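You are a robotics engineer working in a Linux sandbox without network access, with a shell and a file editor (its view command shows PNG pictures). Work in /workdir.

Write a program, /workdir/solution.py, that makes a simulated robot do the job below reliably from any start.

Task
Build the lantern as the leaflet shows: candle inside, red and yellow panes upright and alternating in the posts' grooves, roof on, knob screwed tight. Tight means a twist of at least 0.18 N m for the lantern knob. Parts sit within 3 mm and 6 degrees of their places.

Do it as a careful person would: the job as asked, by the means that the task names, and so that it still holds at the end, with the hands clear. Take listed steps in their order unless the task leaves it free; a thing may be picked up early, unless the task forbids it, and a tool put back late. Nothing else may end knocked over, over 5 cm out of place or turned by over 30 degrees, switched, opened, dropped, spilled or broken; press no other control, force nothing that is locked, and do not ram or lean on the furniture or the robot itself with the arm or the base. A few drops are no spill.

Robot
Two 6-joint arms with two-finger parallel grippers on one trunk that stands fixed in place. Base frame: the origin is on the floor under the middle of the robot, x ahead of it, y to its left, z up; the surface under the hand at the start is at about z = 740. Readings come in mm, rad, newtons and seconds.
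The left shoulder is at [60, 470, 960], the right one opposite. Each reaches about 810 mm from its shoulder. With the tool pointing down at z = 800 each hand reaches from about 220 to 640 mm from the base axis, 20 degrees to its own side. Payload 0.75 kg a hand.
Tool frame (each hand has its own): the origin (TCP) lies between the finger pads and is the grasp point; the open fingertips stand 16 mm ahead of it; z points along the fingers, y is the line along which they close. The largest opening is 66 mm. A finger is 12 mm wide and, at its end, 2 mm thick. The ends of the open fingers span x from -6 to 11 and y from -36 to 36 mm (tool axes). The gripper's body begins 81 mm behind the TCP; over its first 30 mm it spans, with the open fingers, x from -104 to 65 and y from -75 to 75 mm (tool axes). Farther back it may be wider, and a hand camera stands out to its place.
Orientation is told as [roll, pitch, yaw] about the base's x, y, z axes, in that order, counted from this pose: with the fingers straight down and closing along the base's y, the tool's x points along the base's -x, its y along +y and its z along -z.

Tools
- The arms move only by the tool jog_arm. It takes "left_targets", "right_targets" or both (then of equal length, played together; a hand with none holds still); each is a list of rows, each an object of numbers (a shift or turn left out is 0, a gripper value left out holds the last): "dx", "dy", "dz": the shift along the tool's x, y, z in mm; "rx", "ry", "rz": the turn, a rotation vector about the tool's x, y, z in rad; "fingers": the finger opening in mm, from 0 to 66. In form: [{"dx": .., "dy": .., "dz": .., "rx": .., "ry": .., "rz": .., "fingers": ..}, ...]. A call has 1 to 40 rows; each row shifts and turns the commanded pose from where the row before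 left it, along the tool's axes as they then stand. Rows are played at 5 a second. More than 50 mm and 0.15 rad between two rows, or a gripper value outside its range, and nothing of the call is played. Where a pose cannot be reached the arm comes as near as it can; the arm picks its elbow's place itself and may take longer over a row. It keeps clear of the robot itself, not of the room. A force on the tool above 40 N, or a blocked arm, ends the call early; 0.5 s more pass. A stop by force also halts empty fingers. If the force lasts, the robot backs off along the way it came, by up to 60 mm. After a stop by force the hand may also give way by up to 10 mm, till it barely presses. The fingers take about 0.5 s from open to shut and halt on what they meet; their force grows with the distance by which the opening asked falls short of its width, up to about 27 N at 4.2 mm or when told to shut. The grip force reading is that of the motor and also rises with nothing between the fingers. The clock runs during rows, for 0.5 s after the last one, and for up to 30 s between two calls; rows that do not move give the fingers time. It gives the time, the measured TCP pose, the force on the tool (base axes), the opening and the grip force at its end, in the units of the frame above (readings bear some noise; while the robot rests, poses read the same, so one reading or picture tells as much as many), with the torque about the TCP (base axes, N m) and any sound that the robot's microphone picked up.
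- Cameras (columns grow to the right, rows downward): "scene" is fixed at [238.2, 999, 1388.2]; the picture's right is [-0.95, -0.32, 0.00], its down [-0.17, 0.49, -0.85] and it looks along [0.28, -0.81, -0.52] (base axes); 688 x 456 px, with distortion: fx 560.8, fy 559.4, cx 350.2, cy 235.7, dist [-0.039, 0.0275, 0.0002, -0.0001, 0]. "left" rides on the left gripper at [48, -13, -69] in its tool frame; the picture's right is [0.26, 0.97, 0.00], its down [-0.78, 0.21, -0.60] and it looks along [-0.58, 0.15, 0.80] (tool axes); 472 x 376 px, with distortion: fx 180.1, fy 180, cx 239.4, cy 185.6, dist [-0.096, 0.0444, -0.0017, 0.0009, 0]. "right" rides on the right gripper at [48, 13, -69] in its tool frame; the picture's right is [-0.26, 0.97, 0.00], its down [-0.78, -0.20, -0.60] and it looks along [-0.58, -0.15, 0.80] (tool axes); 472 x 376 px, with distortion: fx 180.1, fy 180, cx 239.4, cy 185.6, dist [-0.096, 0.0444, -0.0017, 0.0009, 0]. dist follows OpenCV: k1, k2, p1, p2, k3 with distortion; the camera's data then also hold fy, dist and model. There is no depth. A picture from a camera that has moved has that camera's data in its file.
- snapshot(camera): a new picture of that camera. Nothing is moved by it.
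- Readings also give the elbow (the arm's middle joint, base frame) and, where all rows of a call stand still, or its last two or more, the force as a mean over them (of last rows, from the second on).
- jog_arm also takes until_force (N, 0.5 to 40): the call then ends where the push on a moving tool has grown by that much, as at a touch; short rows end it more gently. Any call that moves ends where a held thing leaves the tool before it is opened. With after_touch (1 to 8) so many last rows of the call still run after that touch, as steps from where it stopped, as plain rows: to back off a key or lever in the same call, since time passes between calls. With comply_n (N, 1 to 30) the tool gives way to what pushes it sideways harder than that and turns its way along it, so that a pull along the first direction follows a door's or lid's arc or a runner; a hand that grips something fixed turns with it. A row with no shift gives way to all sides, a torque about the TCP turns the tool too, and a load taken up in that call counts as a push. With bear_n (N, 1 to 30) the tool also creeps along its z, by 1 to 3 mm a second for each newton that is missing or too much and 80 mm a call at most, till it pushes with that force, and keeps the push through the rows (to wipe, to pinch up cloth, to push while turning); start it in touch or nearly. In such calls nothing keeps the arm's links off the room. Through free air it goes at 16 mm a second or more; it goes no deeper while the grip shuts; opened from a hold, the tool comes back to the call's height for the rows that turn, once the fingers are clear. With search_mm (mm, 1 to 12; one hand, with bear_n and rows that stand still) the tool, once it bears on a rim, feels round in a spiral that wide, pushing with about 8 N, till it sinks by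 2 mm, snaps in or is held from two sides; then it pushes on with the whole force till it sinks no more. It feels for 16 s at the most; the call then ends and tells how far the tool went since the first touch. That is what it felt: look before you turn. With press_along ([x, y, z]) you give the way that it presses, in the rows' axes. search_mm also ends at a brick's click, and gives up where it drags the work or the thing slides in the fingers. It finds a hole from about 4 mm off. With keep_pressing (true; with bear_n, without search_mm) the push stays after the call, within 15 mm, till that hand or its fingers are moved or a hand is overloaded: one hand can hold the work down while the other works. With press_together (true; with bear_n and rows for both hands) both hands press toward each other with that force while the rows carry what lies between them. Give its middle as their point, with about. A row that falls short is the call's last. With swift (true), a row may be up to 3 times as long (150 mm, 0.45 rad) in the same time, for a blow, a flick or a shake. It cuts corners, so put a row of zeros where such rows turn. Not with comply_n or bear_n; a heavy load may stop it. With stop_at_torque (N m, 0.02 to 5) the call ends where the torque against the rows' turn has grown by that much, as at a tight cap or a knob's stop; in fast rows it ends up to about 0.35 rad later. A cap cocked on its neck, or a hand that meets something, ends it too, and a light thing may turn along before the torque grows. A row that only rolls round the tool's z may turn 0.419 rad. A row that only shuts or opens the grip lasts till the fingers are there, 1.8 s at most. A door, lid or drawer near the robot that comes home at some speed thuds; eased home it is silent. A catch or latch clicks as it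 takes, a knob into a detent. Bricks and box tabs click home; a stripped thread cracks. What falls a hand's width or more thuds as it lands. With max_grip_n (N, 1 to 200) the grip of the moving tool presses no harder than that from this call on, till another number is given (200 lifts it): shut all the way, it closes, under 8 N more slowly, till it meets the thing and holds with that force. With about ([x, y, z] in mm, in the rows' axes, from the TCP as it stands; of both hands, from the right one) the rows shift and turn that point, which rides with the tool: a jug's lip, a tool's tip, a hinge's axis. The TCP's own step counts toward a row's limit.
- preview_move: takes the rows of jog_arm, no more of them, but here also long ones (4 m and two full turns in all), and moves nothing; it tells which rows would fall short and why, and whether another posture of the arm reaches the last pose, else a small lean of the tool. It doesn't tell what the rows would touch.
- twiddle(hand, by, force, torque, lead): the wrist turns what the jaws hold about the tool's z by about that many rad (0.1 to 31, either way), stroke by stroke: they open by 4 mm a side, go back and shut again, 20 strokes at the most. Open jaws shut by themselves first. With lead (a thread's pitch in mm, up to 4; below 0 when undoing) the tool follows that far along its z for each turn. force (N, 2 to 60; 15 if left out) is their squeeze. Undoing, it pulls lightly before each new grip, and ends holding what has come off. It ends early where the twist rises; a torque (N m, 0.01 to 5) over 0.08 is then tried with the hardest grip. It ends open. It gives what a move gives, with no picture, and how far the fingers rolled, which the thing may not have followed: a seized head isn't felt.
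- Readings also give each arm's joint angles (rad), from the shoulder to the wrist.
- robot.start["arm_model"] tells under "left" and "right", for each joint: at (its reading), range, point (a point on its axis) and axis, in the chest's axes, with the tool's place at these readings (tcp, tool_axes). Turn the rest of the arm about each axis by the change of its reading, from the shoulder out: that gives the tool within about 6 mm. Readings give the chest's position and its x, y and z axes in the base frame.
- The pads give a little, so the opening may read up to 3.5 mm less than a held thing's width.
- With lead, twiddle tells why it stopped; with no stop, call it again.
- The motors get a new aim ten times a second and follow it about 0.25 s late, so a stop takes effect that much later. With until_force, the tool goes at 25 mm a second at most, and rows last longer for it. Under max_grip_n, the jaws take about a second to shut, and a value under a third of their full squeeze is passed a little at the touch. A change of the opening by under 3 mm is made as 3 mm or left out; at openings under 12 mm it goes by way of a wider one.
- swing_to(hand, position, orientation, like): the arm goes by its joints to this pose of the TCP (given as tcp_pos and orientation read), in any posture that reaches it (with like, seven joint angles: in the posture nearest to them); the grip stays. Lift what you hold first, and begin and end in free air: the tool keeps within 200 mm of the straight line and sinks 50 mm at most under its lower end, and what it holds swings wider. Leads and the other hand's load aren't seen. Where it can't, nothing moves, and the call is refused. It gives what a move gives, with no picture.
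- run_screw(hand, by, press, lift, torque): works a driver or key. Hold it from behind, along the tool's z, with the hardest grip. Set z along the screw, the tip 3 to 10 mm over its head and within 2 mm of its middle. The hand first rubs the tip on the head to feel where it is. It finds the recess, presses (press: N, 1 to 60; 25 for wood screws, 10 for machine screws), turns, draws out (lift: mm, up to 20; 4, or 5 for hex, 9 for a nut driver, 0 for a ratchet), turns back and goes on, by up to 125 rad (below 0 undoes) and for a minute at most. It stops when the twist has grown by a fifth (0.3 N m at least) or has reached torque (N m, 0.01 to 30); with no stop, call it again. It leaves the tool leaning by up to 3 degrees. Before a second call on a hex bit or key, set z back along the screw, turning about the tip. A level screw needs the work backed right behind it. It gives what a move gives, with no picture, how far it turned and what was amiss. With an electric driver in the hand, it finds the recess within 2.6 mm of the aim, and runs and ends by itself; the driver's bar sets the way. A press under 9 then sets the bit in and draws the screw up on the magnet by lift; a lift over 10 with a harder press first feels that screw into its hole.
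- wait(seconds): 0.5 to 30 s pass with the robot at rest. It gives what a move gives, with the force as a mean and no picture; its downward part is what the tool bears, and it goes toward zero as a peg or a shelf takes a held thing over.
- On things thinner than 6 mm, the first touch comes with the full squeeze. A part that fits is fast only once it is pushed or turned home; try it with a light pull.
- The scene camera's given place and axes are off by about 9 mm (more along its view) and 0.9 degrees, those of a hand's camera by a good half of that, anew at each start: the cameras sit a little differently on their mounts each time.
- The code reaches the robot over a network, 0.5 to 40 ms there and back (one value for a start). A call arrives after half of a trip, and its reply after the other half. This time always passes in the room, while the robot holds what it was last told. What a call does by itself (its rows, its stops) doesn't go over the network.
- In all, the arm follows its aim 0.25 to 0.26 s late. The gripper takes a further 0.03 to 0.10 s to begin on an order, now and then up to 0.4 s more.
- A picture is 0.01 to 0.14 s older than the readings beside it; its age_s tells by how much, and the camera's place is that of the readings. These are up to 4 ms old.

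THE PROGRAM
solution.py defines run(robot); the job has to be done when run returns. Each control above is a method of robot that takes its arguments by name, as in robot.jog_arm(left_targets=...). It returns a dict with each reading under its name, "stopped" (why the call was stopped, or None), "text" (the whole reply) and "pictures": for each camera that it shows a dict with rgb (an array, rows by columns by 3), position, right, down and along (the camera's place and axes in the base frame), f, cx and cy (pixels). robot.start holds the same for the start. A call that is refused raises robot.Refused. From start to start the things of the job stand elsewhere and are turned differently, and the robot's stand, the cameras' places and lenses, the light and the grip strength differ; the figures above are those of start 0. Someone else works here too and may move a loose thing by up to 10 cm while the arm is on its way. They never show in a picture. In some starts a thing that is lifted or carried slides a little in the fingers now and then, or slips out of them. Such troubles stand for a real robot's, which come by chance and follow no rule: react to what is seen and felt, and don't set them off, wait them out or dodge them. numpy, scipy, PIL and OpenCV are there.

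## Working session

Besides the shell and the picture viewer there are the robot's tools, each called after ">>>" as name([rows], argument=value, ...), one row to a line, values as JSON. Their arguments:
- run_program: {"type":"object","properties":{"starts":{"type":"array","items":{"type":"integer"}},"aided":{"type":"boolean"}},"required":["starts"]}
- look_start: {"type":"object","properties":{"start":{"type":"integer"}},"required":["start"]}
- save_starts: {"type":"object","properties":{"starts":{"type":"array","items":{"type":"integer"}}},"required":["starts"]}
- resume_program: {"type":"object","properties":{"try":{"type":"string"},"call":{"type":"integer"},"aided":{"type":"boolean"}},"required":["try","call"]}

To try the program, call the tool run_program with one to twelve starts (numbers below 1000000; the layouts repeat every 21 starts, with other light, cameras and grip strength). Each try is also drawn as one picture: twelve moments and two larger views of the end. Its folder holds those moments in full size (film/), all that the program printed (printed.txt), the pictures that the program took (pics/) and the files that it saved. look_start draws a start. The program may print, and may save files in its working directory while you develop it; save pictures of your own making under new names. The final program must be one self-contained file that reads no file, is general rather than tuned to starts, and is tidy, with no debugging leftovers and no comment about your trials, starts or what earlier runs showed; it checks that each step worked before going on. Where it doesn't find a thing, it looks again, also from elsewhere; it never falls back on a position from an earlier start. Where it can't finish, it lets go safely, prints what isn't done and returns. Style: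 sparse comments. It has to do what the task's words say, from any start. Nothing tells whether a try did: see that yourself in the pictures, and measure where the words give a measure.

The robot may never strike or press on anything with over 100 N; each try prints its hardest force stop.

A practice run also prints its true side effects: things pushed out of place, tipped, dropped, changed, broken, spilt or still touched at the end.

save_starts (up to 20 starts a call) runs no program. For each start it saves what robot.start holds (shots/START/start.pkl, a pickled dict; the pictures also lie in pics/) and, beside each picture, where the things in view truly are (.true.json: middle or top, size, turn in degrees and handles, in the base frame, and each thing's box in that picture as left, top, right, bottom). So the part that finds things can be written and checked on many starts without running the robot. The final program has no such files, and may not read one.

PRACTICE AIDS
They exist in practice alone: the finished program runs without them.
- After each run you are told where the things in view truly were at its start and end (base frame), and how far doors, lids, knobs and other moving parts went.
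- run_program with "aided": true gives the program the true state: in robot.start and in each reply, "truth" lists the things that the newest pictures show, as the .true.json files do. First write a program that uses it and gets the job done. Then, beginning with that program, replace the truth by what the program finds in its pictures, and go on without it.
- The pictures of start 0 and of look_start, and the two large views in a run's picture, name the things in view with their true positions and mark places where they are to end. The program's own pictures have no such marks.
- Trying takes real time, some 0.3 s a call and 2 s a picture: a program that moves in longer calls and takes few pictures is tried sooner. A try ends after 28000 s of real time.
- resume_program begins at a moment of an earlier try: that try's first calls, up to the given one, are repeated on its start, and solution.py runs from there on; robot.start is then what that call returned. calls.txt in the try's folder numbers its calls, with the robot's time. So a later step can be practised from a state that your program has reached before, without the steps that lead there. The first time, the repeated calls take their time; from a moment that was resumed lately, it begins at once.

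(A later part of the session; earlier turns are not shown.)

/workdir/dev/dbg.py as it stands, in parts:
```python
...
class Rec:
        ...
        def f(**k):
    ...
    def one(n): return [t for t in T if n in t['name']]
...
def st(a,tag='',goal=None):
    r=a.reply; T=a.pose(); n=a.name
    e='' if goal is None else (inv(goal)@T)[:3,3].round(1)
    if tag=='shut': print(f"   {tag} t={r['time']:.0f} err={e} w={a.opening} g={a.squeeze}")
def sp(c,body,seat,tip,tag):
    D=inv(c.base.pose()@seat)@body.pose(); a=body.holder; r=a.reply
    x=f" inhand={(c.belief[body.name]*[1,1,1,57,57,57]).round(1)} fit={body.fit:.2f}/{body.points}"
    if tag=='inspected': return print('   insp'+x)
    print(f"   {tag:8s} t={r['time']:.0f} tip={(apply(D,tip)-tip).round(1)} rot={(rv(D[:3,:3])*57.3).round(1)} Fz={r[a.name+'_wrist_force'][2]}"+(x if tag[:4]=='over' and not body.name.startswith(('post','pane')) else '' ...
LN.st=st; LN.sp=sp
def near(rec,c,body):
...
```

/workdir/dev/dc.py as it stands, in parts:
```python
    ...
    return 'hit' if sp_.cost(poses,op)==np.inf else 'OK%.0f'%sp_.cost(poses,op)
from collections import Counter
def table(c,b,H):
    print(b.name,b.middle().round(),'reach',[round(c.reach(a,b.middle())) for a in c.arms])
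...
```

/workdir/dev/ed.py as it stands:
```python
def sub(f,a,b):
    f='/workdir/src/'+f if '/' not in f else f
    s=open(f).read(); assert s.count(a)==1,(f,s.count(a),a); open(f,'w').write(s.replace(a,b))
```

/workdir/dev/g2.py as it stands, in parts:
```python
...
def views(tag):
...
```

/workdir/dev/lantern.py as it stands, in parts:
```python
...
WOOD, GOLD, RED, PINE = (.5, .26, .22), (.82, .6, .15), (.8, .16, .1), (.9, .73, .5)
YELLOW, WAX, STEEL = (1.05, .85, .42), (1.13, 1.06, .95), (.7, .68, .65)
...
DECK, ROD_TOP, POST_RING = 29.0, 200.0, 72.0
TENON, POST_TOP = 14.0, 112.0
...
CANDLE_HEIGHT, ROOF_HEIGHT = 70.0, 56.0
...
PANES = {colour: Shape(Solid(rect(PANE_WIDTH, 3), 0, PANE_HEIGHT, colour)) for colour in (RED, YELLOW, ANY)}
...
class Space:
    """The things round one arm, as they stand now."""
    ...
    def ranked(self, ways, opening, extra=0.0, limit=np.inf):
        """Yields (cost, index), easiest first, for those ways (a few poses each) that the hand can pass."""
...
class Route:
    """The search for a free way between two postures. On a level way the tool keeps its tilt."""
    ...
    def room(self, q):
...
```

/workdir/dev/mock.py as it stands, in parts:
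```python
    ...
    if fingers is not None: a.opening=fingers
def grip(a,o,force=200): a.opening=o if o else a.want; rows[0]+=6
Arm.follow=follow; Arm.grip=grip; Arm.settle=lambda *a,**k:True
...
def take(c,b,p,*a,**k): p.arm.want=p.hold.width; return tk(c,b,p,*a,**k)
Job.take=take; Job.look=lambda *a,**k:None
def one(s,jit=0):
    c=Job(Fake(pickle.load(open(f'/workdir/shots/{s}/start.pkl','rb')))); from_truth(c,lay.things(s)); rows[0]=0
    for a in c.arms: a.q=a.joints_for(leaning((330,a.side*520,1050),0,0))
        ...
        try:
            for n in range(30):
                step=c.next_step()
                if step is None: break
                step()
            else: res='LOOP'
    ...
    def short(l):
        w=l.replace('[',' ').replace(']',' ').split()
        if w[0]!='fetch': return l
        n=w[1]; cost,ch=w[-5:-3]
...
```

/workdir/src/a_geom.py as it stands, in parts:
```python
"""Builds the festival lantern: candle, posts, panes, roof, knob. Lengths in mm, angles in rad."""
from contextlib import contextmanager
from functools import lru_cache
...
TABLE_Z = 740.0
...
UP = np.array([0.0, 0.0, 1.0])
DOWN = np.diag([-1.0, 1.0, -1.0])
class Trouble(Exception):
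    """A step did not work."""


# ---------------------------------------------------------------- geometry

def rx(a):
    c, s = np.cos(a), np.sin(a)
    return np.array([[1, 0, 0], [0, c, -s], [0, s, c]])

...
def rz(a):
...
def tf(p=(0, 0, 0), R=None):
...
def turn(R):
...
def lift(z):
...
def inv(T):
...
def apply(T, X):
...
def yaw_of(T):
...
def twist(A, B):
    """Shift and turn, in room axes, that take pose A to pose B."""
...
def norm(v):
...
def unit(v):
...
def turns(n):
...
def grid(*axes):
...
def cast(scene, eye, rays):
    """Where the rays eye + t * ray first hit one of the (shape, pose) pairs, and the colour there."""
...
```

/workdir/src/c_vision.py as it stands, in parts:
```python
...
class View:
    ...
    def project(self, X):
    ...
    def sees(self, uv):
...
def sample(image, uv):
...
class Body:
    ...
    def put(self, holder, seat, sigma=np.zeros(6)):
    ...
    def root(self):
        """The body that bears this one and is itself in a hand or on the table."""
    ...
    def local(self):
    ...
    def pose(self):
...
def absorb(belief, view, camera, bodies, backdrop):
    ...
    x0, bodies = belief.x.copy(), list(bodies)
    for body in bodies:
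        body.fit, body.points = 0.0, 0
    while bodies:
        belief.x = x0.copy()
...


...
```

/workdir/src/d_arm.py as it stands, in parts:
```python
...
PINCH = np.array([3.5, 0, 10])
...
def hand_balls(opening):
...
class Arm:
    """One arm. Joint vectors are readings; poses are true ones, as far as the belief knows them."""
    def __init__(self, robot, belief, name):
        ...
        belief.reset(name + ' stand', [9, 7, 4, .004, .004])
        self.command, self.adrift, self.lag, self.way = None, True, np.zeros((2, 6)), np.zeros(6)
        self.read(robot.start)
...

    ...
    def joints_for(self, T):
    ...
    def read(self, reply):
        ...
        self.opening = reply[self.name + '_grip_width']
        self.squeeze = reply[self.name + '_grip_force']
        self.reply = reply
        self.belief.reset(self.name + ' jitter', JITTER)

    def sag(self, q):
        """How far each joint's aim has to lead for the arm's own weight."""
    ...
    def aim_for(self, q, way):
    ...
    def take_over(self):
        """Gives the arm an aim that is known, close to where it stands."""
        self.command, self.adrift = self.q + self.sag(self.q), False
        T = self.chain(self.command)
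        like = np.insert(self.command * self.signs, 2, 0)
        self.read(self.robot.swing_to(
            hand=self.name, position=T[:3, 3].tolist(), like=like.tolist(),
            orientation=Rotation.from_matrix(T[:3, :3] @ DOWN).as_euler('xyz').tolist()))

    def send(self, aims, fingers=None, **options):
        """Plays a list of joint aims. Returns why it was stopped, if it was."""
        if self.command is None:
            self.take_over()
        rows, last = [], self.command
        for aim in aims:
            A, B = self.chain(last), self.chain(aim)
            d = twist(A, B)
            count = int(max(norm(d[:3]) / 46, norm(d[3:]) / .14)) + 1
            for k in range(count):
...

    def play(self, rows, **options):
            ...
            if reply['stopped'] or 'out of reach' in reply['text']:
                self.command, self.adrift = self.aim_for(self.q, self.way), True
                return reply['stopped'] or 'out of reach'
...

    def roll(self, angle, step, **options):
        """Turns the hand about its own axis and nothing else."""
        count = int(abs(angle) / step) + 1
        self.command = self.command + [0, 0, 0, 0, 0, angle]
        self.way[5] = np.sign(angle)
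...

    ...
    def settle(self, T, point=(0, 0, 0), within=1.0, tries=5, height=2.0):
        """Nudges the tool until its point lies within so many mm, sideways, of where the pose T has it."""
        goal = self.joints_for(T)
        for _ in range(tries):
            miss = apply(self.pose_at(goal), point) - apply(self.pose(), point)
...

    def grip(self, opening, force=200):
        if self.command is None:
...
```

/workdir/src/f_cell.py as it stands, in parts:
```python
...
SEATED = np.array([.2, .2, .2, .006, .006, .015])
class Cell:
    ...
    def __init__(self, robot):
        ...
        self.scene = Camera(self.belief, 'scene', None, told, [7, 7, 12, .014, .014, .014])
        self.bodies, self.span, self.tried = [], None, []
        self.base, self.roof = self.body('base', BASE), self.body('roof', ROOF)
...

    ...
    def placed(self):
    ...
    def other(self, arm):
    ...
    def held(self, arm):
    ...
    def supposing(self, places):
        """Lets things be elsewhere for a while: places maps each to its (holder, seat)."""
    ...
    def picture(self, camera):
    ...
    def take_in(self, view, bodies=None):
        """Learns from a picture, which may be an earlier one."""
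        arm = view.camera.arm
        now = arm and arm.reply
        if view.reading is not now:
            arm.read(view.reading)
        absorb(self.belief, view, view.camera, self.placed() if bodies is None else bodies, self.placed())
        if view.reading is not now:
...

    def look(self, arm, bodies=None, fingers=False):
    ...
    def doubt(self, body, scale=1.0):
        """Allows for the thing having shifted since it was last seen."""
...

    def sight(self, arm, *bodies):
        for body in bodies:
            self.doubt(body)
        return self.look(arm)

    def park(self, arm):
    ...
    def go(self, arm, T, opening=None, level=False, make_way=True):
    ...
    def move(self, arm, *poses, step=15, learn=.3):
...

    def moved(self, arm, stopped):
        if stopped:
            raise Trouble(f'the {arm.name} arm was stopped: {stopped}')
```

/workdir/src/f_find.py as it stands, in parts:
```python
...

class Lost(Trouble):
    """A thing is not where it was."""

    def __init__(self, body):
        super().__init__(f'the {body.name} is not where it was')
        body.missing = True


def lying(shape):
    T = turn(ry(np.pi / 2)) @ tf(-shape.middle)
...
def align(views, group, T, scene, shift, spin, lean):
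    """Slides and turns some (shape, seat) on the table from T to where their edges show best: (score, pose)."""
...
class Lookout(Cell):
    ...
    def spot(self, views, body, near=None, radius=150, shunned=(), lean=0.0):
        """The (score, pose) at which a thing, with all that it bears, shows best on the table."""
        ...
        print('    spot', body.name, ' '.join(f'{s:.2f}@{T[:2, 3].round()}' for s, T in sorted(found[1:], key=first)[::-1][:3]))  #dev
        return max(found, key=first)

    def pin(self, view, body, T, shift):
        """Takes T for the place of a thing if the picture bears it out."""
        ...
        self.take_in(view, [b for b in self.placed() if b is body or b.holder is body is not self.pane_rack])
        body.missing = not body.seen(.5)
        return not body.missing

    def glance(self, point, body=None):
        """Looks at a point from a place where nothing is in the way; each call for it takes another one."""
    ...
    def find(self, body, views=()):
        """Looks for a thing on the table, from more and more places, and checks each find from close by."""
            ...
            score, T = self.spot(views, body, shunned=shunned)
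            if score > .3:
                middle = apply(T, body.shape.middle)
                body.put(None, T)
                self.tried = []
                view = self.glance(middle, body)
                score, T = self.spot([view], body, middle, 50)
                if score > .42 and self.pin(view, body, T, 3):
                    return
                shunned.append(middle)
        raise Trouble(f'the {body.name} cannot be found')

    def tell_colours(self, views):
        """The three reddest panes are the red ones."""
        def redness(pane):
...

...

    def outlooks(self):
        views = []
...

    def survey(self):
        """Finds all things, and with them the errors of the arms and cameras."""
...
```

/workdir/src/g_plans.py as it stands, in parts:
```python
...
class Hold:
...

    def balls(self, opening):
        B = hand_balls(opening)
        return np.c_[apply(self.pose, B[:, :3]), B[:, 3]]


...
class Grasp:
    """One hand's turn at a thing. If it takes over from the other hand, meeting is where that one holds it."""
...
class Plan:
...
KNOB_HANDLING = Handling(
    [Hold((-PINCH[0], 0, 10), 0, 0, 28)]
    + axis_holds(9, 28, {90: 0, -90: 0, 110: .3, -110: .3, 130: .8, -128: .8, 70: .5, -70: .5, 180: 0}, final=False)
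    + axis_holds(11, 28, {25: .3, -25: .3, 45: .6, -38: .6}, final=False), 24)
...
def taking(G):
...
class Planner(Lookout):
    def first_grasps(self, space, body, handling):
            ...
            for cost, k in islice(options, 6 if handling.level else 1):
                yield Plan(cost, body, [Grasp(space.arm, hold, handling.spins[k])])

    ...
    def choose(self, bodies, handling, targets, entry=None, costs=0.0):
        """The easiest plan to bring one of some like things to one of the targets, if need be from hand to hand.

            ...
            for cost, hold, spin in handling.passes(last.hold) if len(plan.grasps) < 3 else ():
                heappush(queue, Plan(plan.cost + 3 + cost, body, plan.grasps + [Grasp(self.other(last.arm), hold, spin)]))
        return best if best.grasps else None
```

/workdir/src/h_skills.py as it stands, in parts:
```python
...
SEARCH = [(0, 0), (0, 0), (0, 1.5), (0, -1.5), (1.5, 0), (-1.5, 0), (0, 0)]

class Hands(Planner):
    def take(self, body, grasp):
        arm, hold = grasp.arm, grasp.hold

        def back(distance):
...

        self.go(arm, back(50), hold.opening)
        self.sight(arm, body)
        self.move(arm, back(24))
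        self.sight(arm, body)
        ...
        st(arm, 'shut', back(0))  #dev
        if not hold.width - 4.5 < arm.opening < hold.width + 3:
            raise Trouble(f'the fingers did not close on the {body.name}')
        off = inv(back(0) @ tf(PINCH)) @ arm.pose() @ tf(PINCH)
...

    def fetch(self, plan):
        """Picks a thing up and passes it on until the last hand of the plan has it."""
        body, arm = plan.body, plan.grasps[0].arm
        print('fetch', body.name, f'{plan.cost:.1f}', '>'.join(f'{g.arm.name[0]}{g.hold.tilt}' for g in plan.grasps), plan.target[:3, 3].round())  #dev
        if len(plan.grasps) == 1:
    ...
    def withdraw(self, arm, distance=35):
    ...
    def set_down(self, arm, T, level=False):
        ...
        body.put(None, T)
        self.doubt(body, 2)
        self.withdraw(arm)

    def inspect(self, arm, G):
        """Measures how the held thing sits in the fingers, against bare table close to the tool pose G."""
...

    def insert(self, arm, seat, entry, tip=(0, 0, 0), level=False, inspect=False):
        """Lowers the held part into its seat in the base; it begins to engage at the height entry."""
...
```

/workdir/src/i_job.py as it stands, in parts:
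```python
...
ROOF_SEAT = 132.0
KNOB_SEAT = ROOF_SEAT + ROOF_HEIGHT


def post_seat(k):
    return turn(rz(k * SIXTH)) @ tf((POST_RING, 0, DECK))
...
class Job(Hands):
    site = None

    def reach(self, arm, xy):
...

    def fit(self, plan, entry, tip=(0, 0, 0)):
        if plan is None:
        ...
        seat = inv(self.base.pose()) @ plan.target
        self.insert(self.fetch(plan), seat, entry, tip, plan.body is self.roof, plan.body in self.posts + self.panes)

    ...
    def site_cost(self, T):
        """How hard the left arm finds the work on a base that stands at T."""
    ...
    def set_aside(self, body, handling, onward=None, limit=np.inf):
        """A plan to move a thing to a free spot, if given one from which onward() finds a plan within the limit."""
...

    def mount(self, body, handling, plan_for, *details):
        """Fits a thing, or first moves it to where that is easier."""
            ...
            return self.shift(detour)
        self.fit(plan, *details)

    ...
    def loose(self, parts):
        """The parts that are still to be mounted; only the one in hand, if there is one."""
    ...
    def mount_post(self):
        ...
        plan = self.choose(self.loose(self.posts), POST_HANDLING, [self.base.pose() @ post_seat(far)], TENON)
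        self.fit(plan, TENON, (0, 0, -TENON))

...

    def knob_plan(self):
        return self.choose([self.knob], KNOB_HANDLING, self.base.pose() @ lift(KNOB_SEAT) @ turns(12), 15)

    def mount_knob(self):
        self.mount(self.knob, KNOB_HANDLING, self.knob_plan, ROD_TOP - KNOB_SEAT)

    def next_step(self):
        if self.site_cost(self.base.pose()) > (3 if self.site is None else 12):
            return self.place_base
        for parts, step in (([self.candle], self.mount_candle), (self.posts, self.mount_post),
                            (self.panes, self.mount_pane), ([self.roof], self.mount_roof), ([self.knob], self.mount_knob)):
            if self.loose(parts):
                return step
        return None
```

```bash
cd /workdir/dev && python3 - <<'EOF'
from ed import sub
# arm
sub('d_arm.py','''        self.read(self.robot.swing_to(
            hand=self.name, position=T[:3, 3].tolist(), like=like.tolist(),
            orientation=Rotation.from_matrix(T[:3, :3] @ DOWN).as_euler('xyz').tolist()))
''','''        with suppress(self.robot.Refused):
            self.read(self.robot.swing_to(
                hand=self.name, position=T[:3, 3].tolist(), like=like.tolist(),
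                orientation=Rotation.from_matrix(T[:3, :3] @ DOWN).as_euler('xyz').tolist()))
''')
sub('d_arm.py','''        """Gives the arm an aim that is known, close to where it stands."""
        self.command, self.adrift = self.q + self.sag(self.q), False
''','''        """At the start and after a stop, gives the arm an aim that is known, close to where it stands."""
        if self.command is not None:
            return
        self.command = self.q + self.sag(self.q)
''')
sub('d_arm.py','self.command, self.adrift, self.lag, self.way = None, True, np.zeros((2, 6)), np.zeros(6)','self.command, self.lag, self.way = None, np.zeros((2, 6)), np.zeros(6)')
sub('d_arm.py','''        if self.command is None:
            self.take_over()
        rows, last''','''        self.take_over()
        rows, last''')
sub('d_arm.py','self.command, self.adrift = self.aim_for(self.q, self.way), True','self.command = None')
sub('d_arm.py','''        count = int(abs(angle) / step) + 1
''','''        self.take_over()
        count = int(abs(angle) / step) + 1
''')
sub('d_arm.py','''        goal = self.joints_for(T)
''','''        self.take_over()
        goal = self.joints_for(T)
''')
sub('d_arm.py','''        if self.command is None:
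            self.take_over()
        return self.send([self.command] * 3, opening, max_grip_n=force)
''','''        self.take_over()
        return self.send([self.command] * 3, opening)

    def torque(self):
        return self.reply[self.name + '_moment'][2]
''')
sub('d_arm.py','def grip(self, opening, force=200):','def grip(self, opening):')
sub('d_arm.py',"        self.squeeze = reply[self.name + '_grip_force']\n","")
sub('a_geom.py','from contextlib import contextmanager','from collections import Counter\nfrom contextlib import contextmanager, suppress')
sub('a_geom.py','''    """A step did not work."""
''','''    """A step did not work."""


class Lost(Trouble):
    def __init__(self, body):
        super().__init__(f'the {body.name} is not where it was')
        body.missing = True
''')
sub('f_find.py','''class Lost(Trouble):
    """A thing is not where it was."""

    def __init__(self, body):
        super().__init__(f'the {body.name} is not where it was')
        body.missing = True


''','')
# cell
sub('f_cell.py','''    def sight(self, arm, *bodies):
        for body in bodies:
            self.doubt(body)
        return self.look(arm)
''','''    def showing(self, root):
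        """How well, and at how many points, a thing and all that it bears fit the last picture."""
        family = [b for b in self.placed() if root in (b, b.root())]
        points = sum(b.points for b in family)
        return sum(b.fit * b.points for b in family) / max(points, 1), points

    def sight(self, arm, *bodies, scale=1.0, without=None):
        """Measures things in a new picture, allowing for a small shift or, if that fits better, a larger one."""
        view, belief, tries = self.look(arm, []), self.belief, []
        x, P = belief.x, belief.P
        for wider in (scale, 5):
            belief.x, belief.P = x.copy(), P.copy()
            for body in bodies:
                self.doubt(body, wider)
            self.take_in(view, [b for b in self.placed() if b is not without])
            fits = [fit for fit, points in (self.showing(b.root()) for b in bodies) if points >= 10]
            worth = np.mean(fits or [1]) - .04 * len(tries)
            tries.append((worth, belief.x, belief.P, {b: (b.fit, b.points) for b in self.bodies}))
            if worth > .85:
                break
        print('    sight', [b.name for b in bodies], np.round([t[0] for t in tries], 2)) if tries[-1][0] > tries[0][0] or tries[0][0] < .55 else None  #dev
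        _, belief.x, belief.P, fits = max(tries, key=first)
        for body in self.bodies:
            body.fit, body.points = fits[body]
        for body in [*(b.root() for b in bodies), *bodies]:
            fit, points = self.showing(body)
            if fit < .3 and points >= 25 and body.root().holder is None:
                raise Lost(body)
''')
sub('f_cell.py','''    def moved(self, arm, stopped):
        if stopped:
''','''    def moved(self, arm, stopped):
        body = self.held(arm)
        if body and not body.grasp.hold.fits(arm.opening):
            raise Lost(body)
        if stopped:
''')
sub('f_cell.py','''        arm = view.camera.arm
        now = arm and arm.reply
''','''        arm = view.camera.arm
        now = arm and arm.reply
        for body in self.bodies:
            body.fit, body.points = 0.0, 0
''')
sub('c_vision.py','''    for body in bodies:
        body.fit, body.points = 0.0, 0
    while bodies:''','''    while bodies:''')
sub('f_cell.py','self.bodies, self.span, self.tried = [], None, []','self.bodies, self.span, self.tried, self.mishaps = [], None, [], Counter()')
# colours
s=open('/workdir/src/f_find.py').read()
a=s.index('    def tell_colours'); b=s.index('    def outlooks')
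s=s[:a]+'''    def redness(self, pane, views):
        X, seen = apply(pane.pose(), grid((-22, 0, 22), (0,), (30, 50, 75, 95))), []
        others = [(p.shape, p.pose()) for p in self.panes if p is not pane]
        for view in views:
            eye, uv = view.T[:3, 3], view.project(X)
            clear = view.sees(uv) & (cast(others, eye, X - eye)[0] > 1) & (np.abs(unit(X - eye) @ pane.pose()[:3, 1]) > .3)
            rgb = sample(view.img, uv)[clear]
            seen += list(1 - rgb[:, 1] / np.maximum(rgb[:, 0], .05))
        return np.median(seen) if len(seen) > 4 else .44

    def tell_colours(self, views):
        """The three reddest panes are the red ones."""
        for _ in range(6):
            levels = np.array([self.redness(pane, views) for pane in self.panes])
            print('    redness', levels.round(2))  #dev
            if (levels > .5).sum() == 3 or (levels < .38).sum() == 3:
                break
            views.append(self.glance(self.pane_rack.middle() + 60 * UP))
        for rank, k in enumerate(np.argsort(levels)):
            self.panes[k].shape = PANES[YELLOW if rank < 3 else RED]

'''+s[b:]
open('/workdir/src/f_find.py','w').write(s)
sub('f_find.py','''            if score > .3:
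                middle = apply(T, body.shape.middle)
                body.put(None, T)
                self.tried = []
                view = self.glance(middle, body)
                score, T = self.spot([view], body, middle, 50)
                if score > .42 and self.pin(view, body, T, 3):
                    return
                shunned.append(middle)
''','''            if score > .4:
                middle = apply(T, body.shape.middle)
                body.put(None, T)
                tried, self.tried = self.tried, []
                views.append(self.glance(middle, body))
                self.tried += tried
                score, T = self.spot(views[-1:], body, middle, 50)
                if score > .45 and self.pin(views[-1], body, T, 3):
                    return
                shunned.append(middle)
''')
sub('f_find.py','''        body.missing = not body.seen(.5)
''','''        fit, points = self.showing(body)
        body.missing = fit < .5 or points < 12
''')
sub('f_find.py','''        return max(found, key=first)
''','''        score, T = max(found, key=first)
        if body is self.base and len(group) > 1 and score:
            score, T = max((align(views[-1:], group, T @ spin, scene, 2, .02, 0) for spin in turns(6)), key=first)
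        return score, T
''')
# plans
sub('g_plans.py','''    def balls(self, opening):
        B = hand_balls(opening)
''','''    def fits(self, opening):
        return max(self.width - 4.5, .7) < opening < self.width + 3.5

    def balls(self, opening):
        B = hand_balls(opening)
''')
sub('g_plans.py',"yield Plan(cost, body, [Grasp(space.arm, hold, handling.spins[k])])","yield Plan(cost + self.mishaps[space.arm, hold], body, [Grasp(space.arm, hold, handling.spins[k])])")
sub('g_plans.py','''                heappush(queue, Plan(plan.cost + 3 + cost, body, plan.grasps + [Grasp(self.other(last.arm), hold, spin)]))
''','''                taker = Grasp(self.other(last.arm), hold, spin)
                heappush(queue, Plan(plan.cost + 3 + cost + self.mishaps[taker.arm, hold], body, plan.grasps + [taker]))
''')
# skills
sub('h_skills.py','''        if not hold.width - 4.5 < arm.opening < hold.width + 3:
''','''        if not hold.fits(arm.opening):
''')
sub('h_skills.py','''        body, arm = plan.body, plan.grasps[0].arm
''','''        body, arm, self.plan = plan.body, plan.grasps[0].arm, plan
''')
sub('h_skills.py','''class Hands(Planner):
''','''class Hands(Planner):
    plan = None

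''')
sub('h_skills.py','''        self.doubt(body, 2)
        self.withdraw(arm)
''','''        self.doubt(body, 2)
        self.withdraw(arm)
        self.sight(arm, body)
''')
sub('h_skills.py','''        self.doubt(body)
        self.look(arm)
''','''        self.sight(arm, body)
''')
s=open('/workdir/src/h_skills.py').read()
a=s.index('    def insert(')
s=s[:a]+'''    def offset(self, body, seat):
        """Where the end of a part that goes in first is from its place in a seat."""
        tip = np.array([0, 0, -TENON if body in self.posts else 0])
        return apply(inv(self.base.pose() @ seat) @ body.pose(), tip) - tip

    def push_home(self, arm, seat, entry):
        """Lowers the held part into its seat in the base; it begins to engage at the height entry."""
        body = self.held(arm)
        slender = body in self.posts + self.panes

        def tool(height, shift=(0, 0)):
            return self.base.pose() @ seat @ tf((*shift, height)) @ inv(body.local())

        for shift in SEARCH:
            if slender:
                self.inspect(arm, tool(entry + 20))
                sp(self, body, seat, 'inspected')  #dev
            self.go(arm, tool(entry + 20), level=body is self.roof)
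            for attempt in range(3):
                self.sight(arm, self.base, *[body] * (not slender), scale=.1 if attempt else 1, without=slender and body)
                self.move(arm, *[tool(entry + 18, shift)] * (attempt > 0), tool(entry + 6, shift), step=6, learn=.6)
                sp(self, body, seat, f'over {shift}')  #dev
                if norm(self.offset(body, seat)[:2] - shift) < 1.3:
                    break
            self.move(arm, tool(entry + 2, shift), tool(entry - 6, shift), step=2.5, learn=0)
            for angle in (1, -1, 1, -1) if body is self.knob else ():
                if self.offset(body, seat)[2] > entry - 3:
                    self.moved(arm, arm.roll(-angle * np.sign(arm.q[5]) if angle > 0 else -arm.way[5], .2))
            sp(self, body, seat, 'tried')  #dev
            if self.offset(body, seat)[2] < entry - 3:
                break
            self.move(arm, tool(entry + 20, shift), step=6, learn=0)
        else:
            raise Trouble(f'the {body.name} does not go in')
        for depth in (4, 9):
            self.move(arm, tool(-depth), step=9, learn=0)
            sp(self, body, seat, 'home')  #dev
            if self.offset(body, seat)[2] < 2.5:
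                return
        raise Trouble(f'the {body.name} sticks')

    def insert(self, arm, seat, entry):
        body = self.held(arm)
        try:
            self.push_home(arm, seat, entry)
        except Trouble:
            *aside, height = self.offset(body, seat)
            if norm(aside) > 8 or height > entry + 5:
                raise
            if not body.missing:
                self.move(arm, lift(entry + 15 - height) @ arm.pose(), step=6, learn=0)
                raise
            # It has slipped from the fingers over its seat, and may well have slid home.
            body.missing = False
        body.put(self.base, seat, SEATED * 8)
        self.withdraw(arm)
        self.sight(arm, body)
        print('   seated', body.name, self.offset(body, seat).round(1), f'{body.fit:.2f}/{body.points}')  #dev
        if body.seen() and norm(self.offset(body, seat)) > 4 and body is not self.knob:
            raise Lost(body)
        body.put(self.base, seat, SEATED)
'''
open('/workdir/src/h_skills.py','w').write(s)
sub('h_skills.py','''            for angle in (1, -1, 1, -1) if body is self.knob else ():
                if self.offset(body, seat)[2] > entry - 3:
                    self.moved(arm, arm.roll(-angle * np.sign(arm.q[5]) if angle > 0 else -arm.way[5], .2))
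''','''            if body is self.knob and self.offset(body, seat)[2] > entry - 3:
                for angle in np.copysign(1.5, arm.q[5]) * np.array([-1, 1]):
                    self.moved(arm, arm.roll(angle, .2))
''')
# job
sub('i_job.py','''    def fit(self, plan, entry, tip=(0, 0, 0)):''','''    def fit(self, plan, entry):''')
sub('i_job.py',"self.insert(self.fetch(plan), seat, entry, tip, plan.body is self.roof, plan.body in self.posts + self.panes)","self.insert(self.fetch(plan), seat, entry)")
sub('i_job.py',"self.fit(plan, TENON, (0, 0, -TENON))","self.fit(plan, TENON)")
sub('i_job.py',"def mount(self, body, handling, plan_for, *details):","def mount(self, body, handling, plan_for, entry):")
sub('i_job.py',"self.fit(plan, *details)","self.fit(plan, entry)")
sub('i_job.py',"KNOB_SEAT = ROOF_SEAT + ROOF_HEIGHT\n","KNOB_SEAT = ROOF_SEAT + ROOF_HEIGHT\nTHREAD = 5.5\nTIGHT, TIGHTENING = .18, .27\n")
sub('i_job.py',"    site = None\n","    site, knob_checked, tight = None, False, False\n")
s=open('/workdir/src/i_job.py').read()
a=s.index('    def knob_plan(')
s=s[:a]+'''    def knob_plan(self):
        return self.choose([self.knob], KNOB_HANDLING, self.base.pose() @ lift(KNOB_SEAT + THREAD) @ turns(12), 10)

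    def free_knob(self):
        """Moves the knob now if the lantern would stand in the way of the hand that comes for it."""
        seats = [lift(DECK), *map(post_seat, range(6)), *map(pane_seat, range(6)), lift(ROOF_SEAT)]

        def later():
            with self.supposing({part: (self.base, seat) for part, seat
                                 in zip([self.candle, *self.posts, *self.panes, self.roof], seats)}):
                return self.knob_plan()

        detour = None if later() else self.set_aside(self.knob, KNOB_HANDLING, later)
        if detour:
            self.shift(detour)
        self.knob_checked = True

    def mount_knob(self):
        self.mount(self.knob, KNOB_HANDLING, self.knob_plan, ROD_TOP - KNOB_SEAT - THREAD)

    def grip_knob(self, arm, roll):
        """Takes the knob on the rod anew with the wrist at a roll; returns the torque of the wrist's own friction."""
        knob, hold = self.knob, KNOB_HANDLING.holds[0]
        self.moved(arm, arm.roll(roll - .12 - arm.q[5], .41) or arm.roll(.12, .05))
        friction = arm.torque()
        knob.put(self.base, lift(knob.local()[2, 3]), [.1, .1, 1.5, .003, .003, 0])
        self.sight(arm, knob)
        G = knob.pose() @ turn(rz(yaw_of(inv(knob.pose()) @ arm.pose() @ inv(hold.pose)))) @ hold.pose
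        if norm(twist(arm.pose(), G)[:3]) > 4:
            self.move(arm, G, step=9)
        arm.settle(G, PINCH, 1.2, 3, 1.2)
        arm.grip(0)
        if not hold.fits(arm.opening):
            raise Trouble('the fingers did not close on the knob')
        self.move(arm, lift(-2.5) @ arm.pose(), learn=0)
        return friction

    def tighten(self):
        hold = KNOB_HANDLING.holds[0]
        ways = taking(self.knob.pose() @ turns(24) @ hold.pose)
        options = [(cost + norm(twist(arm.pose(), ways[k, 2])) / 100, arm, ways[k, 2]) for arm in self.arms
                   for cost, k in Space(self, arm, alone=True).ranked(ways, 40)]
        if not options:
            raise Trouble('the knob is out of reach')
        _, arm, G = min(options, key=first)
        self.park(self.other(arm))
        if norm(twist(arm.pose(), G)[:3]) > 45:
            self.go(arm, G @ lift(-35), 42)
        snug = False
        for _ in range(14):
            arm.grip(42)
            friction = self.grip_knob(arm, 0 if snug else -2.65)
            height = self.knob.local()[2, 3] - KNOB_SEAT
            print(f'   knob h={height:.1f} friction={friction} snug={snug} t={arm.reply["time"]:.0f}')  #dev
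            if snug and height < 2 and self.nip_up(arm, friction):
                self.tight = True
                return self.withdraw(arm, 45)
            snug = arm.roll(2.7 - arm.q[5], .2, stop_at_torque=.12) is not None
        raise Trouble('the knob does not come tight')

    def nip_up(self, arm, friction):
        torques = []
        while len(torques) < 14 and min(torques[-2:], default=0) < TIGHTENING:
            self.moved(arm, arm.roll(.04, .02))
            torques.append(arm.torque() - friction)
        print('   torques', np.round(torques, 2))  #dev
        return np.median(torques[-3:]) > TIGHT + .02

    def undone(self):
        groups = {'candle': [self.candle], 'posts': self.posts, 'panes': self.panes, 'roof': [self.roof], 'knob': [self.knob]}
        return [name for name, parts in groups.items() if self.loose(parts)] + ['tightening'] * (not self.tight)

    def next_step(self):
        if self.site_cost(self.base.pose()) > (3 if self.site is None else 12) and self.loose(self.posts) == self.posts:
            return self.place_base
        if not self.knob_checked:
            return self.free_knob
        return {'candle': self.mount_candle, 'posts': self.mount_post, 'panes': self.mount_pane, 'roof': self.mount_roof,
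                'knob': self.mount_knob, 'tightening': self.tighten}[self.undone()[0]]

    def recover(self):
        """Frees the empty hands, and finds what has slipped from them or been moved."""
        reply = self.robot.wait(seconds=1)
        for arm in self.arms:
            arm.read(reply)
            body = self.held(arm)
            if body and not body.grasp.hold.fits(arm.opening):
                body.put(None, tf((*body.middle()[:2], TABLE_Z)))
                body.missing = True
            elif body:
                body.missing = False
        for arm in self.arms:
            if self.held(arm) is None and Route(Space(self, arm), arm.opening, ()).room(arm.q) < 8:
                self.withdraw(arm, 45)
        for body in self.bodies:
            if body.missing:
                self.find(body)

    def build(self):
        failures, sound = 0, True
        while self.undone():
            try:
                if not sound:
                    self.recover()
                self.plan, sound = None, True
                self.next_step()()
            except (Trouble, self.robot.Refused) as trouble:
                tb(self, trouble)  #dev
                failures, sound = failures + 1, False
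                if failures > 10:
                    raise
                for grasp in self.plan.grasps if self.plan else ():
                    self.mishaps[grasp.arm, grasp.hold] += 1.5


def run(robot):
    job = Job(robot)
    try:
        job.survey()
        job.build()
    except (Trouble, robot.Refused) as trouble:
        print(f'Not done: {", ".join(job.undone())}; {trouble}.')
    for arm in job.arms:
        with suppress(Trouble, robot.Refused):
            job.park(arm)
'''
open('/workdir/src/i_job.py','w').write(s)
sub('/workdir/dev/dbg.py','''def sp(c,body,seat,tip,tag):
''','''def tb(c,e):
    import traceback
    print('  TROUBLE',getattr(c.robot,'n',''),e,'@'+'/'.join(f.name for f in traceback.extract_tb(e.__traceback__)[1:]))
def sp(c,body,seat,tag):
    tip=(0,0,-TENON*(body in c.posts))
''')
sub('/workdir/dev/dbg.py','LN.st=st; LN.sp=sp','LN.st=st; LN.sp=sp; LN.tb=tb')
sub('/workdir/dev/dbg.py'," g={a.squeeze}","")
sub('/workdir/dev/mock.py',"Job.take=take; Job.look=lambda *a,**k:None","Job.take=take; Job.look=Job.sight=lambda *a,**k:None\ndef roll(a,x,step,**k): a.q=a.q+[0,0,0,0,0,x]; return 'torque' if k else None\nArm.roll=roll; Arm.torque=lambda a:.3+a.q[5]*9; ni=Job.nip_up\nJob.nip_up=lambda c,a,f:ni(c,a,f)\ngk=Job.grip_knob\ndef grip_knob(c,a,r): a.want=28; c.knob.put(c.base,lift(KNOB_SEAT)); return gk(c,a,r)\nJob.grip_knob=grip_knob")
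sub('/workdir/dev/mock.py',"""                step=c.next_step()
                if step is None: break
""","""                if not c.undone(): break
                step=c.next_step()
""")
sub('/workdir/dev/mock.py',"if w[0]!='fetch': return l","if w[0]!='fetch': return l if w[0]=='site' else ''")
sub('/workdir/dev/mock.py',"def grip(a,o,force=200)","def grip(a,o)")
EOF
python3 build.py; timeout 560 python3 mock.py 10 19 20 2>&1 | tail -5 | cut -c1-300
```

```text
    return self._map_async(func, iterable, mapstar, chunksize).get()
           ~~~~~~~~~~~~~~~~~~~~~~~~~~~~~~~~~~~~~~~~~~~~~~~~~~~~~~~^^
    raise self._value
FileNotFoundError: [Errno 2] No such file or directory: '/workdir/shots/20/start.pkl'
```

```bash
cd /workdir/dev; timeout 560 python3 mock.py 10 19 2>&1 | tail -5 | cut -c1-300; df -h /workdir | tail -1; ls ../runs/021_start19/pics | head -8; head -8 ../runs/021_start19/calls.txt | cut -c1-150; free -g | head -2
```

```text
19 ok cpu29 move588s | candle:7.6/r66 pane:7.0/r-60>l22 knob:7.5/r-110>l0
10 ok cpu32 move699s | site [471. 284.] cost 0.8 now 3.8 base:0.4/l-30 candle:1.9/r42@337.106. candle:1.2/l-48 pane:7.1/r-60>l22 knob:3.2/l-38@337.106. knob:0.7/l0
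/dev/vda        252G  3.0G   79G   4% /
366_left.json
366_left.png
370_right.json
370_right.png
372_right.json
372_right.png
377_right.json
377_right.png
1 0.8 s swing_to
2 2.6 s jog_arm
3 2.6 s snapshot
4 5.6 s jog_arm
5 5.6 s snapshot
6 9.0 s jog_arm
7 9.0 s snapshot
8 18.1 s jog_arm
               total        used        free      shared  buff/cache   available
Mem:               3           0           3           0           0           3
```

>>> run_program(starts=[19,17], aided=true)

```text
start 19: the program ran to its end; ended at 911 s after 437 calls; force stops 0; side effects: none; picture: runs/024_start19/film.png
truly, at the start (base frame, mm): lantern base middle [465.0, 169.0, 840.0], turned 93.0 degrees; battery candle middle [532.0, -49.0, 775.0], turned -12.0 degrees; lantern post middle [413.0, 450.0, 811.0], turned 159.0 degrees; lantern post middle [393.0, 399.0, 811.0], turned 159.0 degrees; lantern post middle [373.0, 348.0, 811.0], turned 159.0 degrees; lantern post middle [460.0, 432.0, 811.0], turned 159.0 degrees; lantern post middle [440.0, 381.0, 811.0], turned 159.0 degrees; lantern post middle [420.0, 330.0, 811.0], turned 159.0 degrees; yellow lantern pane middle [390.0, -13.0, 802.0], turned -86.0 degrees; red lantern pane middle [396.0, -106.0, 802.0], turned -86.0 degrees; yellow lantern pane middle [402.0, -199.0, 802.0], turned -86.0 degrees; red lantern pane middle [454.0, -9.0, 802.0], turned -86.0 degrees; yellow lantern pane middle [460.0, -102.0, 802.0], turned -86.0 degrees; red lantern pane middle [466.0, -195.0, 802.0], turned -86.0 degrees; lantern roof middle [633.0, 482.0, 768.0], turned -87.0 degrees; lantern knob middle [591.0, -252.0, 754.0], turned 122.0 degrees
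truly, at the end (base frame, mm): lantern base middle [465.0, 169.0, 840.0], turned 93.0 degrees; lantern post middle [400.0, 201.0, 817.0], turned 153.0 degrees; lantern post middle [461.0, 241.0, 817.0], turned 91.0 degrees; lantern post middle [404.0, 129.0, 817.0], turned -147.0 degrees; yellow lantern pane middle [431.0, 221.0, 824.0], turned -147.0 degrees; red lantern pane middle [402.0, 166.0, 824.0], turned 92.0 degrees; lantern roof middle [465.0, 169.0, 900.0], turned 153.0 degrees; lantern knob middle [523.0, -14.0, 752.0], turned 158.0 degrees; post holder middle [417.0, 390.0, 752.0], turned -111.0 degrees
  TROUBLE 432 the left arm cannot reach a pose @recover/withdraw/move/move/joints_for
  TROUBLE 434 the left arm cannot reach a pose @recover/withdraw/move/move/joints_for
Not done: tightening; the left arm cannot reach a pose.
END n=437 t=910.8 cpu=112

start 17: the program crashed; ended at 500 s after 250 calls; force stops 0; side effects: none; picture: runs/024_start17/film.png
truly, at the start (base frame, mm): lantern base middle [515.0, 185.0, 840.0], turned 69.0 degrees; battery candle middle [520.0, -334.0, 775.0], turned -91.0 degrees; lantern post middle [387.0, 488.0, 811.0], turned 174.0 degrees; lantern post middle [381.0, 433.0, 811.0], turned 174.0 degrees; lantern post middle [375.0, 378.0, 811.0], turned 174.0 degrees; lantern post middle [437.0, 482.0, 811.0], turned 174.0 degrees; lantern post middle [431.0, 427.0, 811.0], turned 174.0 degrees; lantern post middle [425.0, 373.0, 811.0], turned 174.0 degrees; yellow lantern pane middle [405.0, -5.0, 802.0], turned -89.0 degrees; red lantern pane middle [406.0, -98.0, 802.0], turned -89.0 degrees; yellow lantern pane middle [408.0, -191.0, 802.0], turned -89.0 degrees; red lantern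 pane middle [469.0, -4.0, 802.0], turned -89.0 degrees; yellow lantern pane middle [470.0, -97.0, 802.0], turned -89.0 degrees; red lantern pane middle [472.0, -190.0, 802.0], turned -89.0 degrees; lantern roof middle [622.0, 470.0, 768.0], turned -100.0 degrees; lantern knob middle [562.0, -105.0, 754.0], turned 87.0 degrees
truly, at the end (base frame, mm): lantern base middle [429.0, 205.0, 840.0], turned 89.0 degrees; battery candle middle [430.0, 205.0, 805.0], turned 175.0 degrees; lantern post middle [492.0, 240.0, 817.0], turned 30.0 degrees; lantern post middle [430.0, 277.0, 817.0], turned 90.0 degrees; lantern post middle [366.0, 170.0, 817.0], turned -151.0 degrees; lantern post middle [491.0, 168.0, 817.0], turned -30.0 degrees; lantern post middle [132.0, 110.0, 55.0], turned 49.0 degrees; lantern post middle [428.0, 133.0, 817.0], turned -89.0 degrees; red lantern pane middle [406.0, -98.0, 802.0], turned -89.0 degrees; yellow lantern pane middle [408.0, -191.0, 802.0], turned -89.0 degrees; red lantern pane middle [469.0, -4.0, 802.0], turned -89.0 degrees; yellow lantern pane middle [470.0, -97.0, 802.0], turned -89.0 degrees; red lantern pane middle [472.0, -190.0, 802.0], turned -89.0 degrees; lantern roof middle [622.0, 470.0, 768.0], turned -100.0 degrees; lantern knob middle [562.0, -105.0, 754.0], turned 87.0 degrees; post holder middle [406.0, 430.0, 752.0], turned -96.0 degrees
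  TROUBLE 246 the post 4 is not where it was @mount_post/fit/insert/sight
END n=250 t=None cpu=71

Traceback (most recent call last):
  File "solution.py", line 7, in run
    try: LN.run(rec)
         ~~~~~~^^^^^
  File "/workdir/dev/lantern.py", line 2006, in run
    job.build()
    ~~~~~~~~~^^
  File "/workdir/dev/lantern.py", line 1990, in build
    self.recover()
    ~~~~~~~~~~~~^^
  File "/workdir/dev/lantern.py", line 1983, in recover
    self.find(body)
    ~~~~~~~~~^^^^^^
  File "/workdir/dev/lantern.py", line 1360, in find
    score, T = self.spot(views, body, shunned=shunned)
               ~~~~~~~~~^^^^^^^^^^^^^^^^^^^^^^^^^^^^^^
  File "/workdir/dev/lantern.py", line 1298, in spot
    for colour in SIGNS[body.shape][0]:
                  ~~~~~^^^^^^^^^^^^
KeyError: <lantern.Shape object at 0x7fbdd254b360>
```

```bash
cd /workdir/runs; cut -c1-150 024_start19/out.txt | grep -v 'shut\|insp\|over\|tried\|home' | head -70; echo; tail -22 024_start17/out.txt | cut -c1-160
```

```text
    spot base 0.73@[459. 170.] 0.33@[641. 474.] 0.26@[635. 471.]
    spot base 0.68@[467. 165.] 0.57@[467. 165.] 0.54@[467. 165.]
    spot base 0.63@[468. 170.] 0.33@[653. 486.] 0.05@[676. 433.]
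    spot base 0.67@[464. 168.] 0.61@[463. 166.] 0.36@[640. 477.]
    spot base 0.32@[641. 481.] 0.27@[641. 483.] 0.26@[640. 478.]
    spot base 0.56@[464. 167.] 0.27@[643. 486.] 0.12@[566. 510.]
    spot base 0.14@[ 433. -141.] 0.08@[ 467. -138.] 0.05@[ 487. -161.]
    spot base 0.67@[469. 156.] 0.41@[460. 149.] 0.10@[474.  98.]
    spot base 0.66@[468. 166.] 0.52@[468. 169.] 0.32@[467. 160.]
    spot base 0.38@[476. 171.] 0.24@[651. 455.] 0.08@[547. 160.]
    spot base 0.17@[783. 162.] 0.15@[ 421. -147.] 0.10@[407. -64.]
    spot base 
    spot post rack 0.79@[414. 387.] 0.77@[414. 387.] 0.58@[394. 336.]
    spot post rack 0.87@[417. 381.] 0.41@[412. -58.] 0.21@[ 437. -122.]
    spot post rack 0.27@[ 431. -156.] 0.22@[ 436. -198.] 0.22@[ 430. -117.]
    spot post rack 0.64@[418. 386.] 0.38@[398. 336.] 0.21@[ 427. -154.]
    spot post rack 0.15@[770.  60.] 0.13@[794. 189.] 0.12@[661. 463.]
    spot post rack 0.71@[417. 384.] 0.62@[418. 383.] 0.26@[562. 818.]
    spot post rack 0.30@[ 443. -141.] 0.29@[ 442. -146.] 0.17@[ 429. -213.]
    spot post rack 0.26@[ 415. -167.] 0.25@[412. -53.] 0.19@[ 874. -254.]
    spot post rack 0.30@[ 858. -362.] 0.21@[ 866. -396.] 0.12@[ 839. -332.]
    spot post rack 0.22@[ 886. -357.] 0.18@[ 882. -301.] 0.11@[ 849. -337.]
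    spot post rack 0.29@[ 438. -146.] 0.26@[ 402. -177.] 0.23@[423. -78.]
    spot post rack 0.36@[ 430. -158.] 0.35@[ 430. -160.] 0.15@[ 455. -191.]
    spot roof 0.60@[629. 474.] 0.56@[630. 478.] 0.49@[628. 474.]
    spot roof 
    spot roof 0.31@[634. 478.] 0.20@[ 785. -126.] 0.10@[653. 425.]
    spot roof 0.53@[634. 477.] 0.42@[636. 478.] 0.11@[634. 439.]
    spot roof 0.69@[634. 478.] 0.57@[634. 478.] 0.19@[779. -27.]
    spot roof 0.52@[633. 479.] 0.46@[629. 475.] 0.43@[635. 483.]
    spot roof 
    spot roof 
    spot roof 0.13@[774.   6.] 0.10@[803. -96.] 0.08@[732. -69.]
    spot roof 0.40@[653. 444.] 0.35@[641. 419.] 0.31@[652. 451.]
    spot roof 0.11@[792. 164.] 0.11@[774. 146.] 0.10@[746.  37.]
    spot roof 
    spot pane rack 
    spot pane rack 0.73@[ 420. -108.] 0.71@[ 420. -113.] 0.41@[417. -39.]
    spot pane rack 0.55@[ 424. -107.] 0.51@[ 425. -104.] 0.29@[ 427. -171.]
    spot pane rack 0.40@[ 424. -148.] 0.36@[ 422. -105.] 0.35@[ 425. -119.]
    spot pane rack 0.19@[785. 180.] 0.18@[798. 144.] 0.14@[800.  87.]
    spot pane rack 0.35@[542. 834.] 0.35@[563. 841.] 0.28@[491. 833.]
    spot pane rack 0.51@[438. -97.] 0.17@[ 443. -155.] 0.13@[ 431. -215.]
    spot pane rack 0.74@[ 419. -115.] 0.74@[ 419. -114.] 0.50@[ 879. -301.]
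    spot pane rack 0.36@[ 888. -298.] 0.31@[ 871. -372.] 0.30@[ 875. -389.]
    spot pane rack 0.49@[ 429. -101.] 0.46@[ 893. -305.] 0.34@[ 888. -361.]
    spot pane rack 0.66@[434. -95.] 0.46@[ 353. -173.] 0.38@[ 433. -170.]
    spot pane rack 0.49@[ 422. -108.] 0.31@[ 425. -159.] 0.28@[ 424. -237.]
    counts [10, 4, 7, 9]
    spot knob 0.80@[ 599. -258.] 0.73@[ 604. -266.] 0.48@[ 880. -404.]
    spot knob 0.56@[ 590. -244.] 0.36@[ 604. -263.] 0.36@[ 591. -245.]
    spot candle 0.79@[536. -49.] 0.35@[ 885. -396.] 0.35@[584. 830.]
    spot candle 0.76@[536. -49.] 0.74@[536. -48.]
    redness [0.44 0.71 0.3  0.63 0.34 0.6 ]
fetch candle 9.8 r-25>l72 [469. 168. 768.]
   seated candle [-0.3  2.2 -1.8] 0.70/113
fetch post 5 1.4 l0 [531. 138. 768.]
   seated post 5 [ 0.4 -0.1 -1. ] 0.94/24
fetch post 2 0.4 l0 [474.  97. 768.]
   seated post 2 [ 1.9 -0.1 -1.3] 0.95/37
fetch post 0 0.2 l0 [529. 207. 768.]
   seated post 0 [ 0.2  0.1 -1. ] 0.84/35
fetch post 4 0.3 l0 [409. 129. 768.]
    sight ['post 4'] [0.69 0.79]
fetch post 4 0.1 l0 [408. 129. 768.]
fetch post 4 0.1 l0 [408. 129. 768.]
    sight ['post 4'] [0.67 0.84]
   seated post 4 [ 0.3 -0.5 -2.1] 0.86/62
fetch post 3 0.2 l0 [464. 241. 768.]
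   seated post 3 [-0.5 -0.  -0.9] 0.80/33

   tried    t=409 tip=[-0.8  0.4  8. ] rot=[ 0.   0.1 -0.3] Fz=3.7
   home     t=410 tip=[-0.2  0.4 -3.2] rot=[ 0.2  0.  -0.3] Fz=4.1
   seated post 2 [-1.8 -0.3 -0. ] 0.74/20
fetch post 1 0.3 l0 [427. 288. 769.]
   shut n=211 t=428 err=[-0.5  0.3  0.3] w=16.9
   insp inhand=[ 0.1 -0.2  0.3 -0.  -0.  -0.2] fit=0.91/52
   over (0, 0) t=445 tip=[ 0.4  2.4 19.5] rot=[ 0.1 -0.1  0.1] Fz=2.0
   over (0, 0) t=448 tip=[ 0.1  0.7 20.3] rot=[ 0.1 -0.1  0.2] Fz=2.7
   tried    t=450 tip=[ 0.1 -0.8  8.1] rot=[ 0.1 -0.1  0.1] Fz=1.8
   home     t=451 tip=[ 0.2 -0.6 -2.9] rot=[ 0.  -0.   0.1] Fz=4.1
   seated post 1 [-0.4 -1.  -2. ] 0.93/43
fetch post 4 0.4 l0 [365. 253. 769.]
   shut n=232 t=468 err=[ 0.9 -0.6 -0.5] w=16.9
    sight ['post 4'] [0.81 0.84]
   insp inhand=[-1.1 -0.1 -3.4 -1.7  0.3 -0.3] fit=0.88/55
   over (0, 0) t=485 tip=[ 1.9 -0.7 17.5] rot=[ 0.  -0.1  0. ] Fz=2.2
   over (0, 0) t=487 tip=[-0.3 -0.4 20.2] rot=[ 0.  -0.1  0.6] Fz=3.4
   tried    t=489 tip=[-1.8 -1.4  9.2] rot=[-0.2  0.4  0.3] Fz=9.1
   home     t=491 tip=[-7.8  1.3  7.6] rot=[ 0.1  1.6 -0.1] Fz=20.8
   home     t=492 tip=[-6.6  0.1  2. ] rot=[0.1 1.3 0.2] Fz=19.6
  TROUBLE 246 the post 4 is not where it was @mount_post/fit/insert/sight
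END n=250 t=None cpu=71
```

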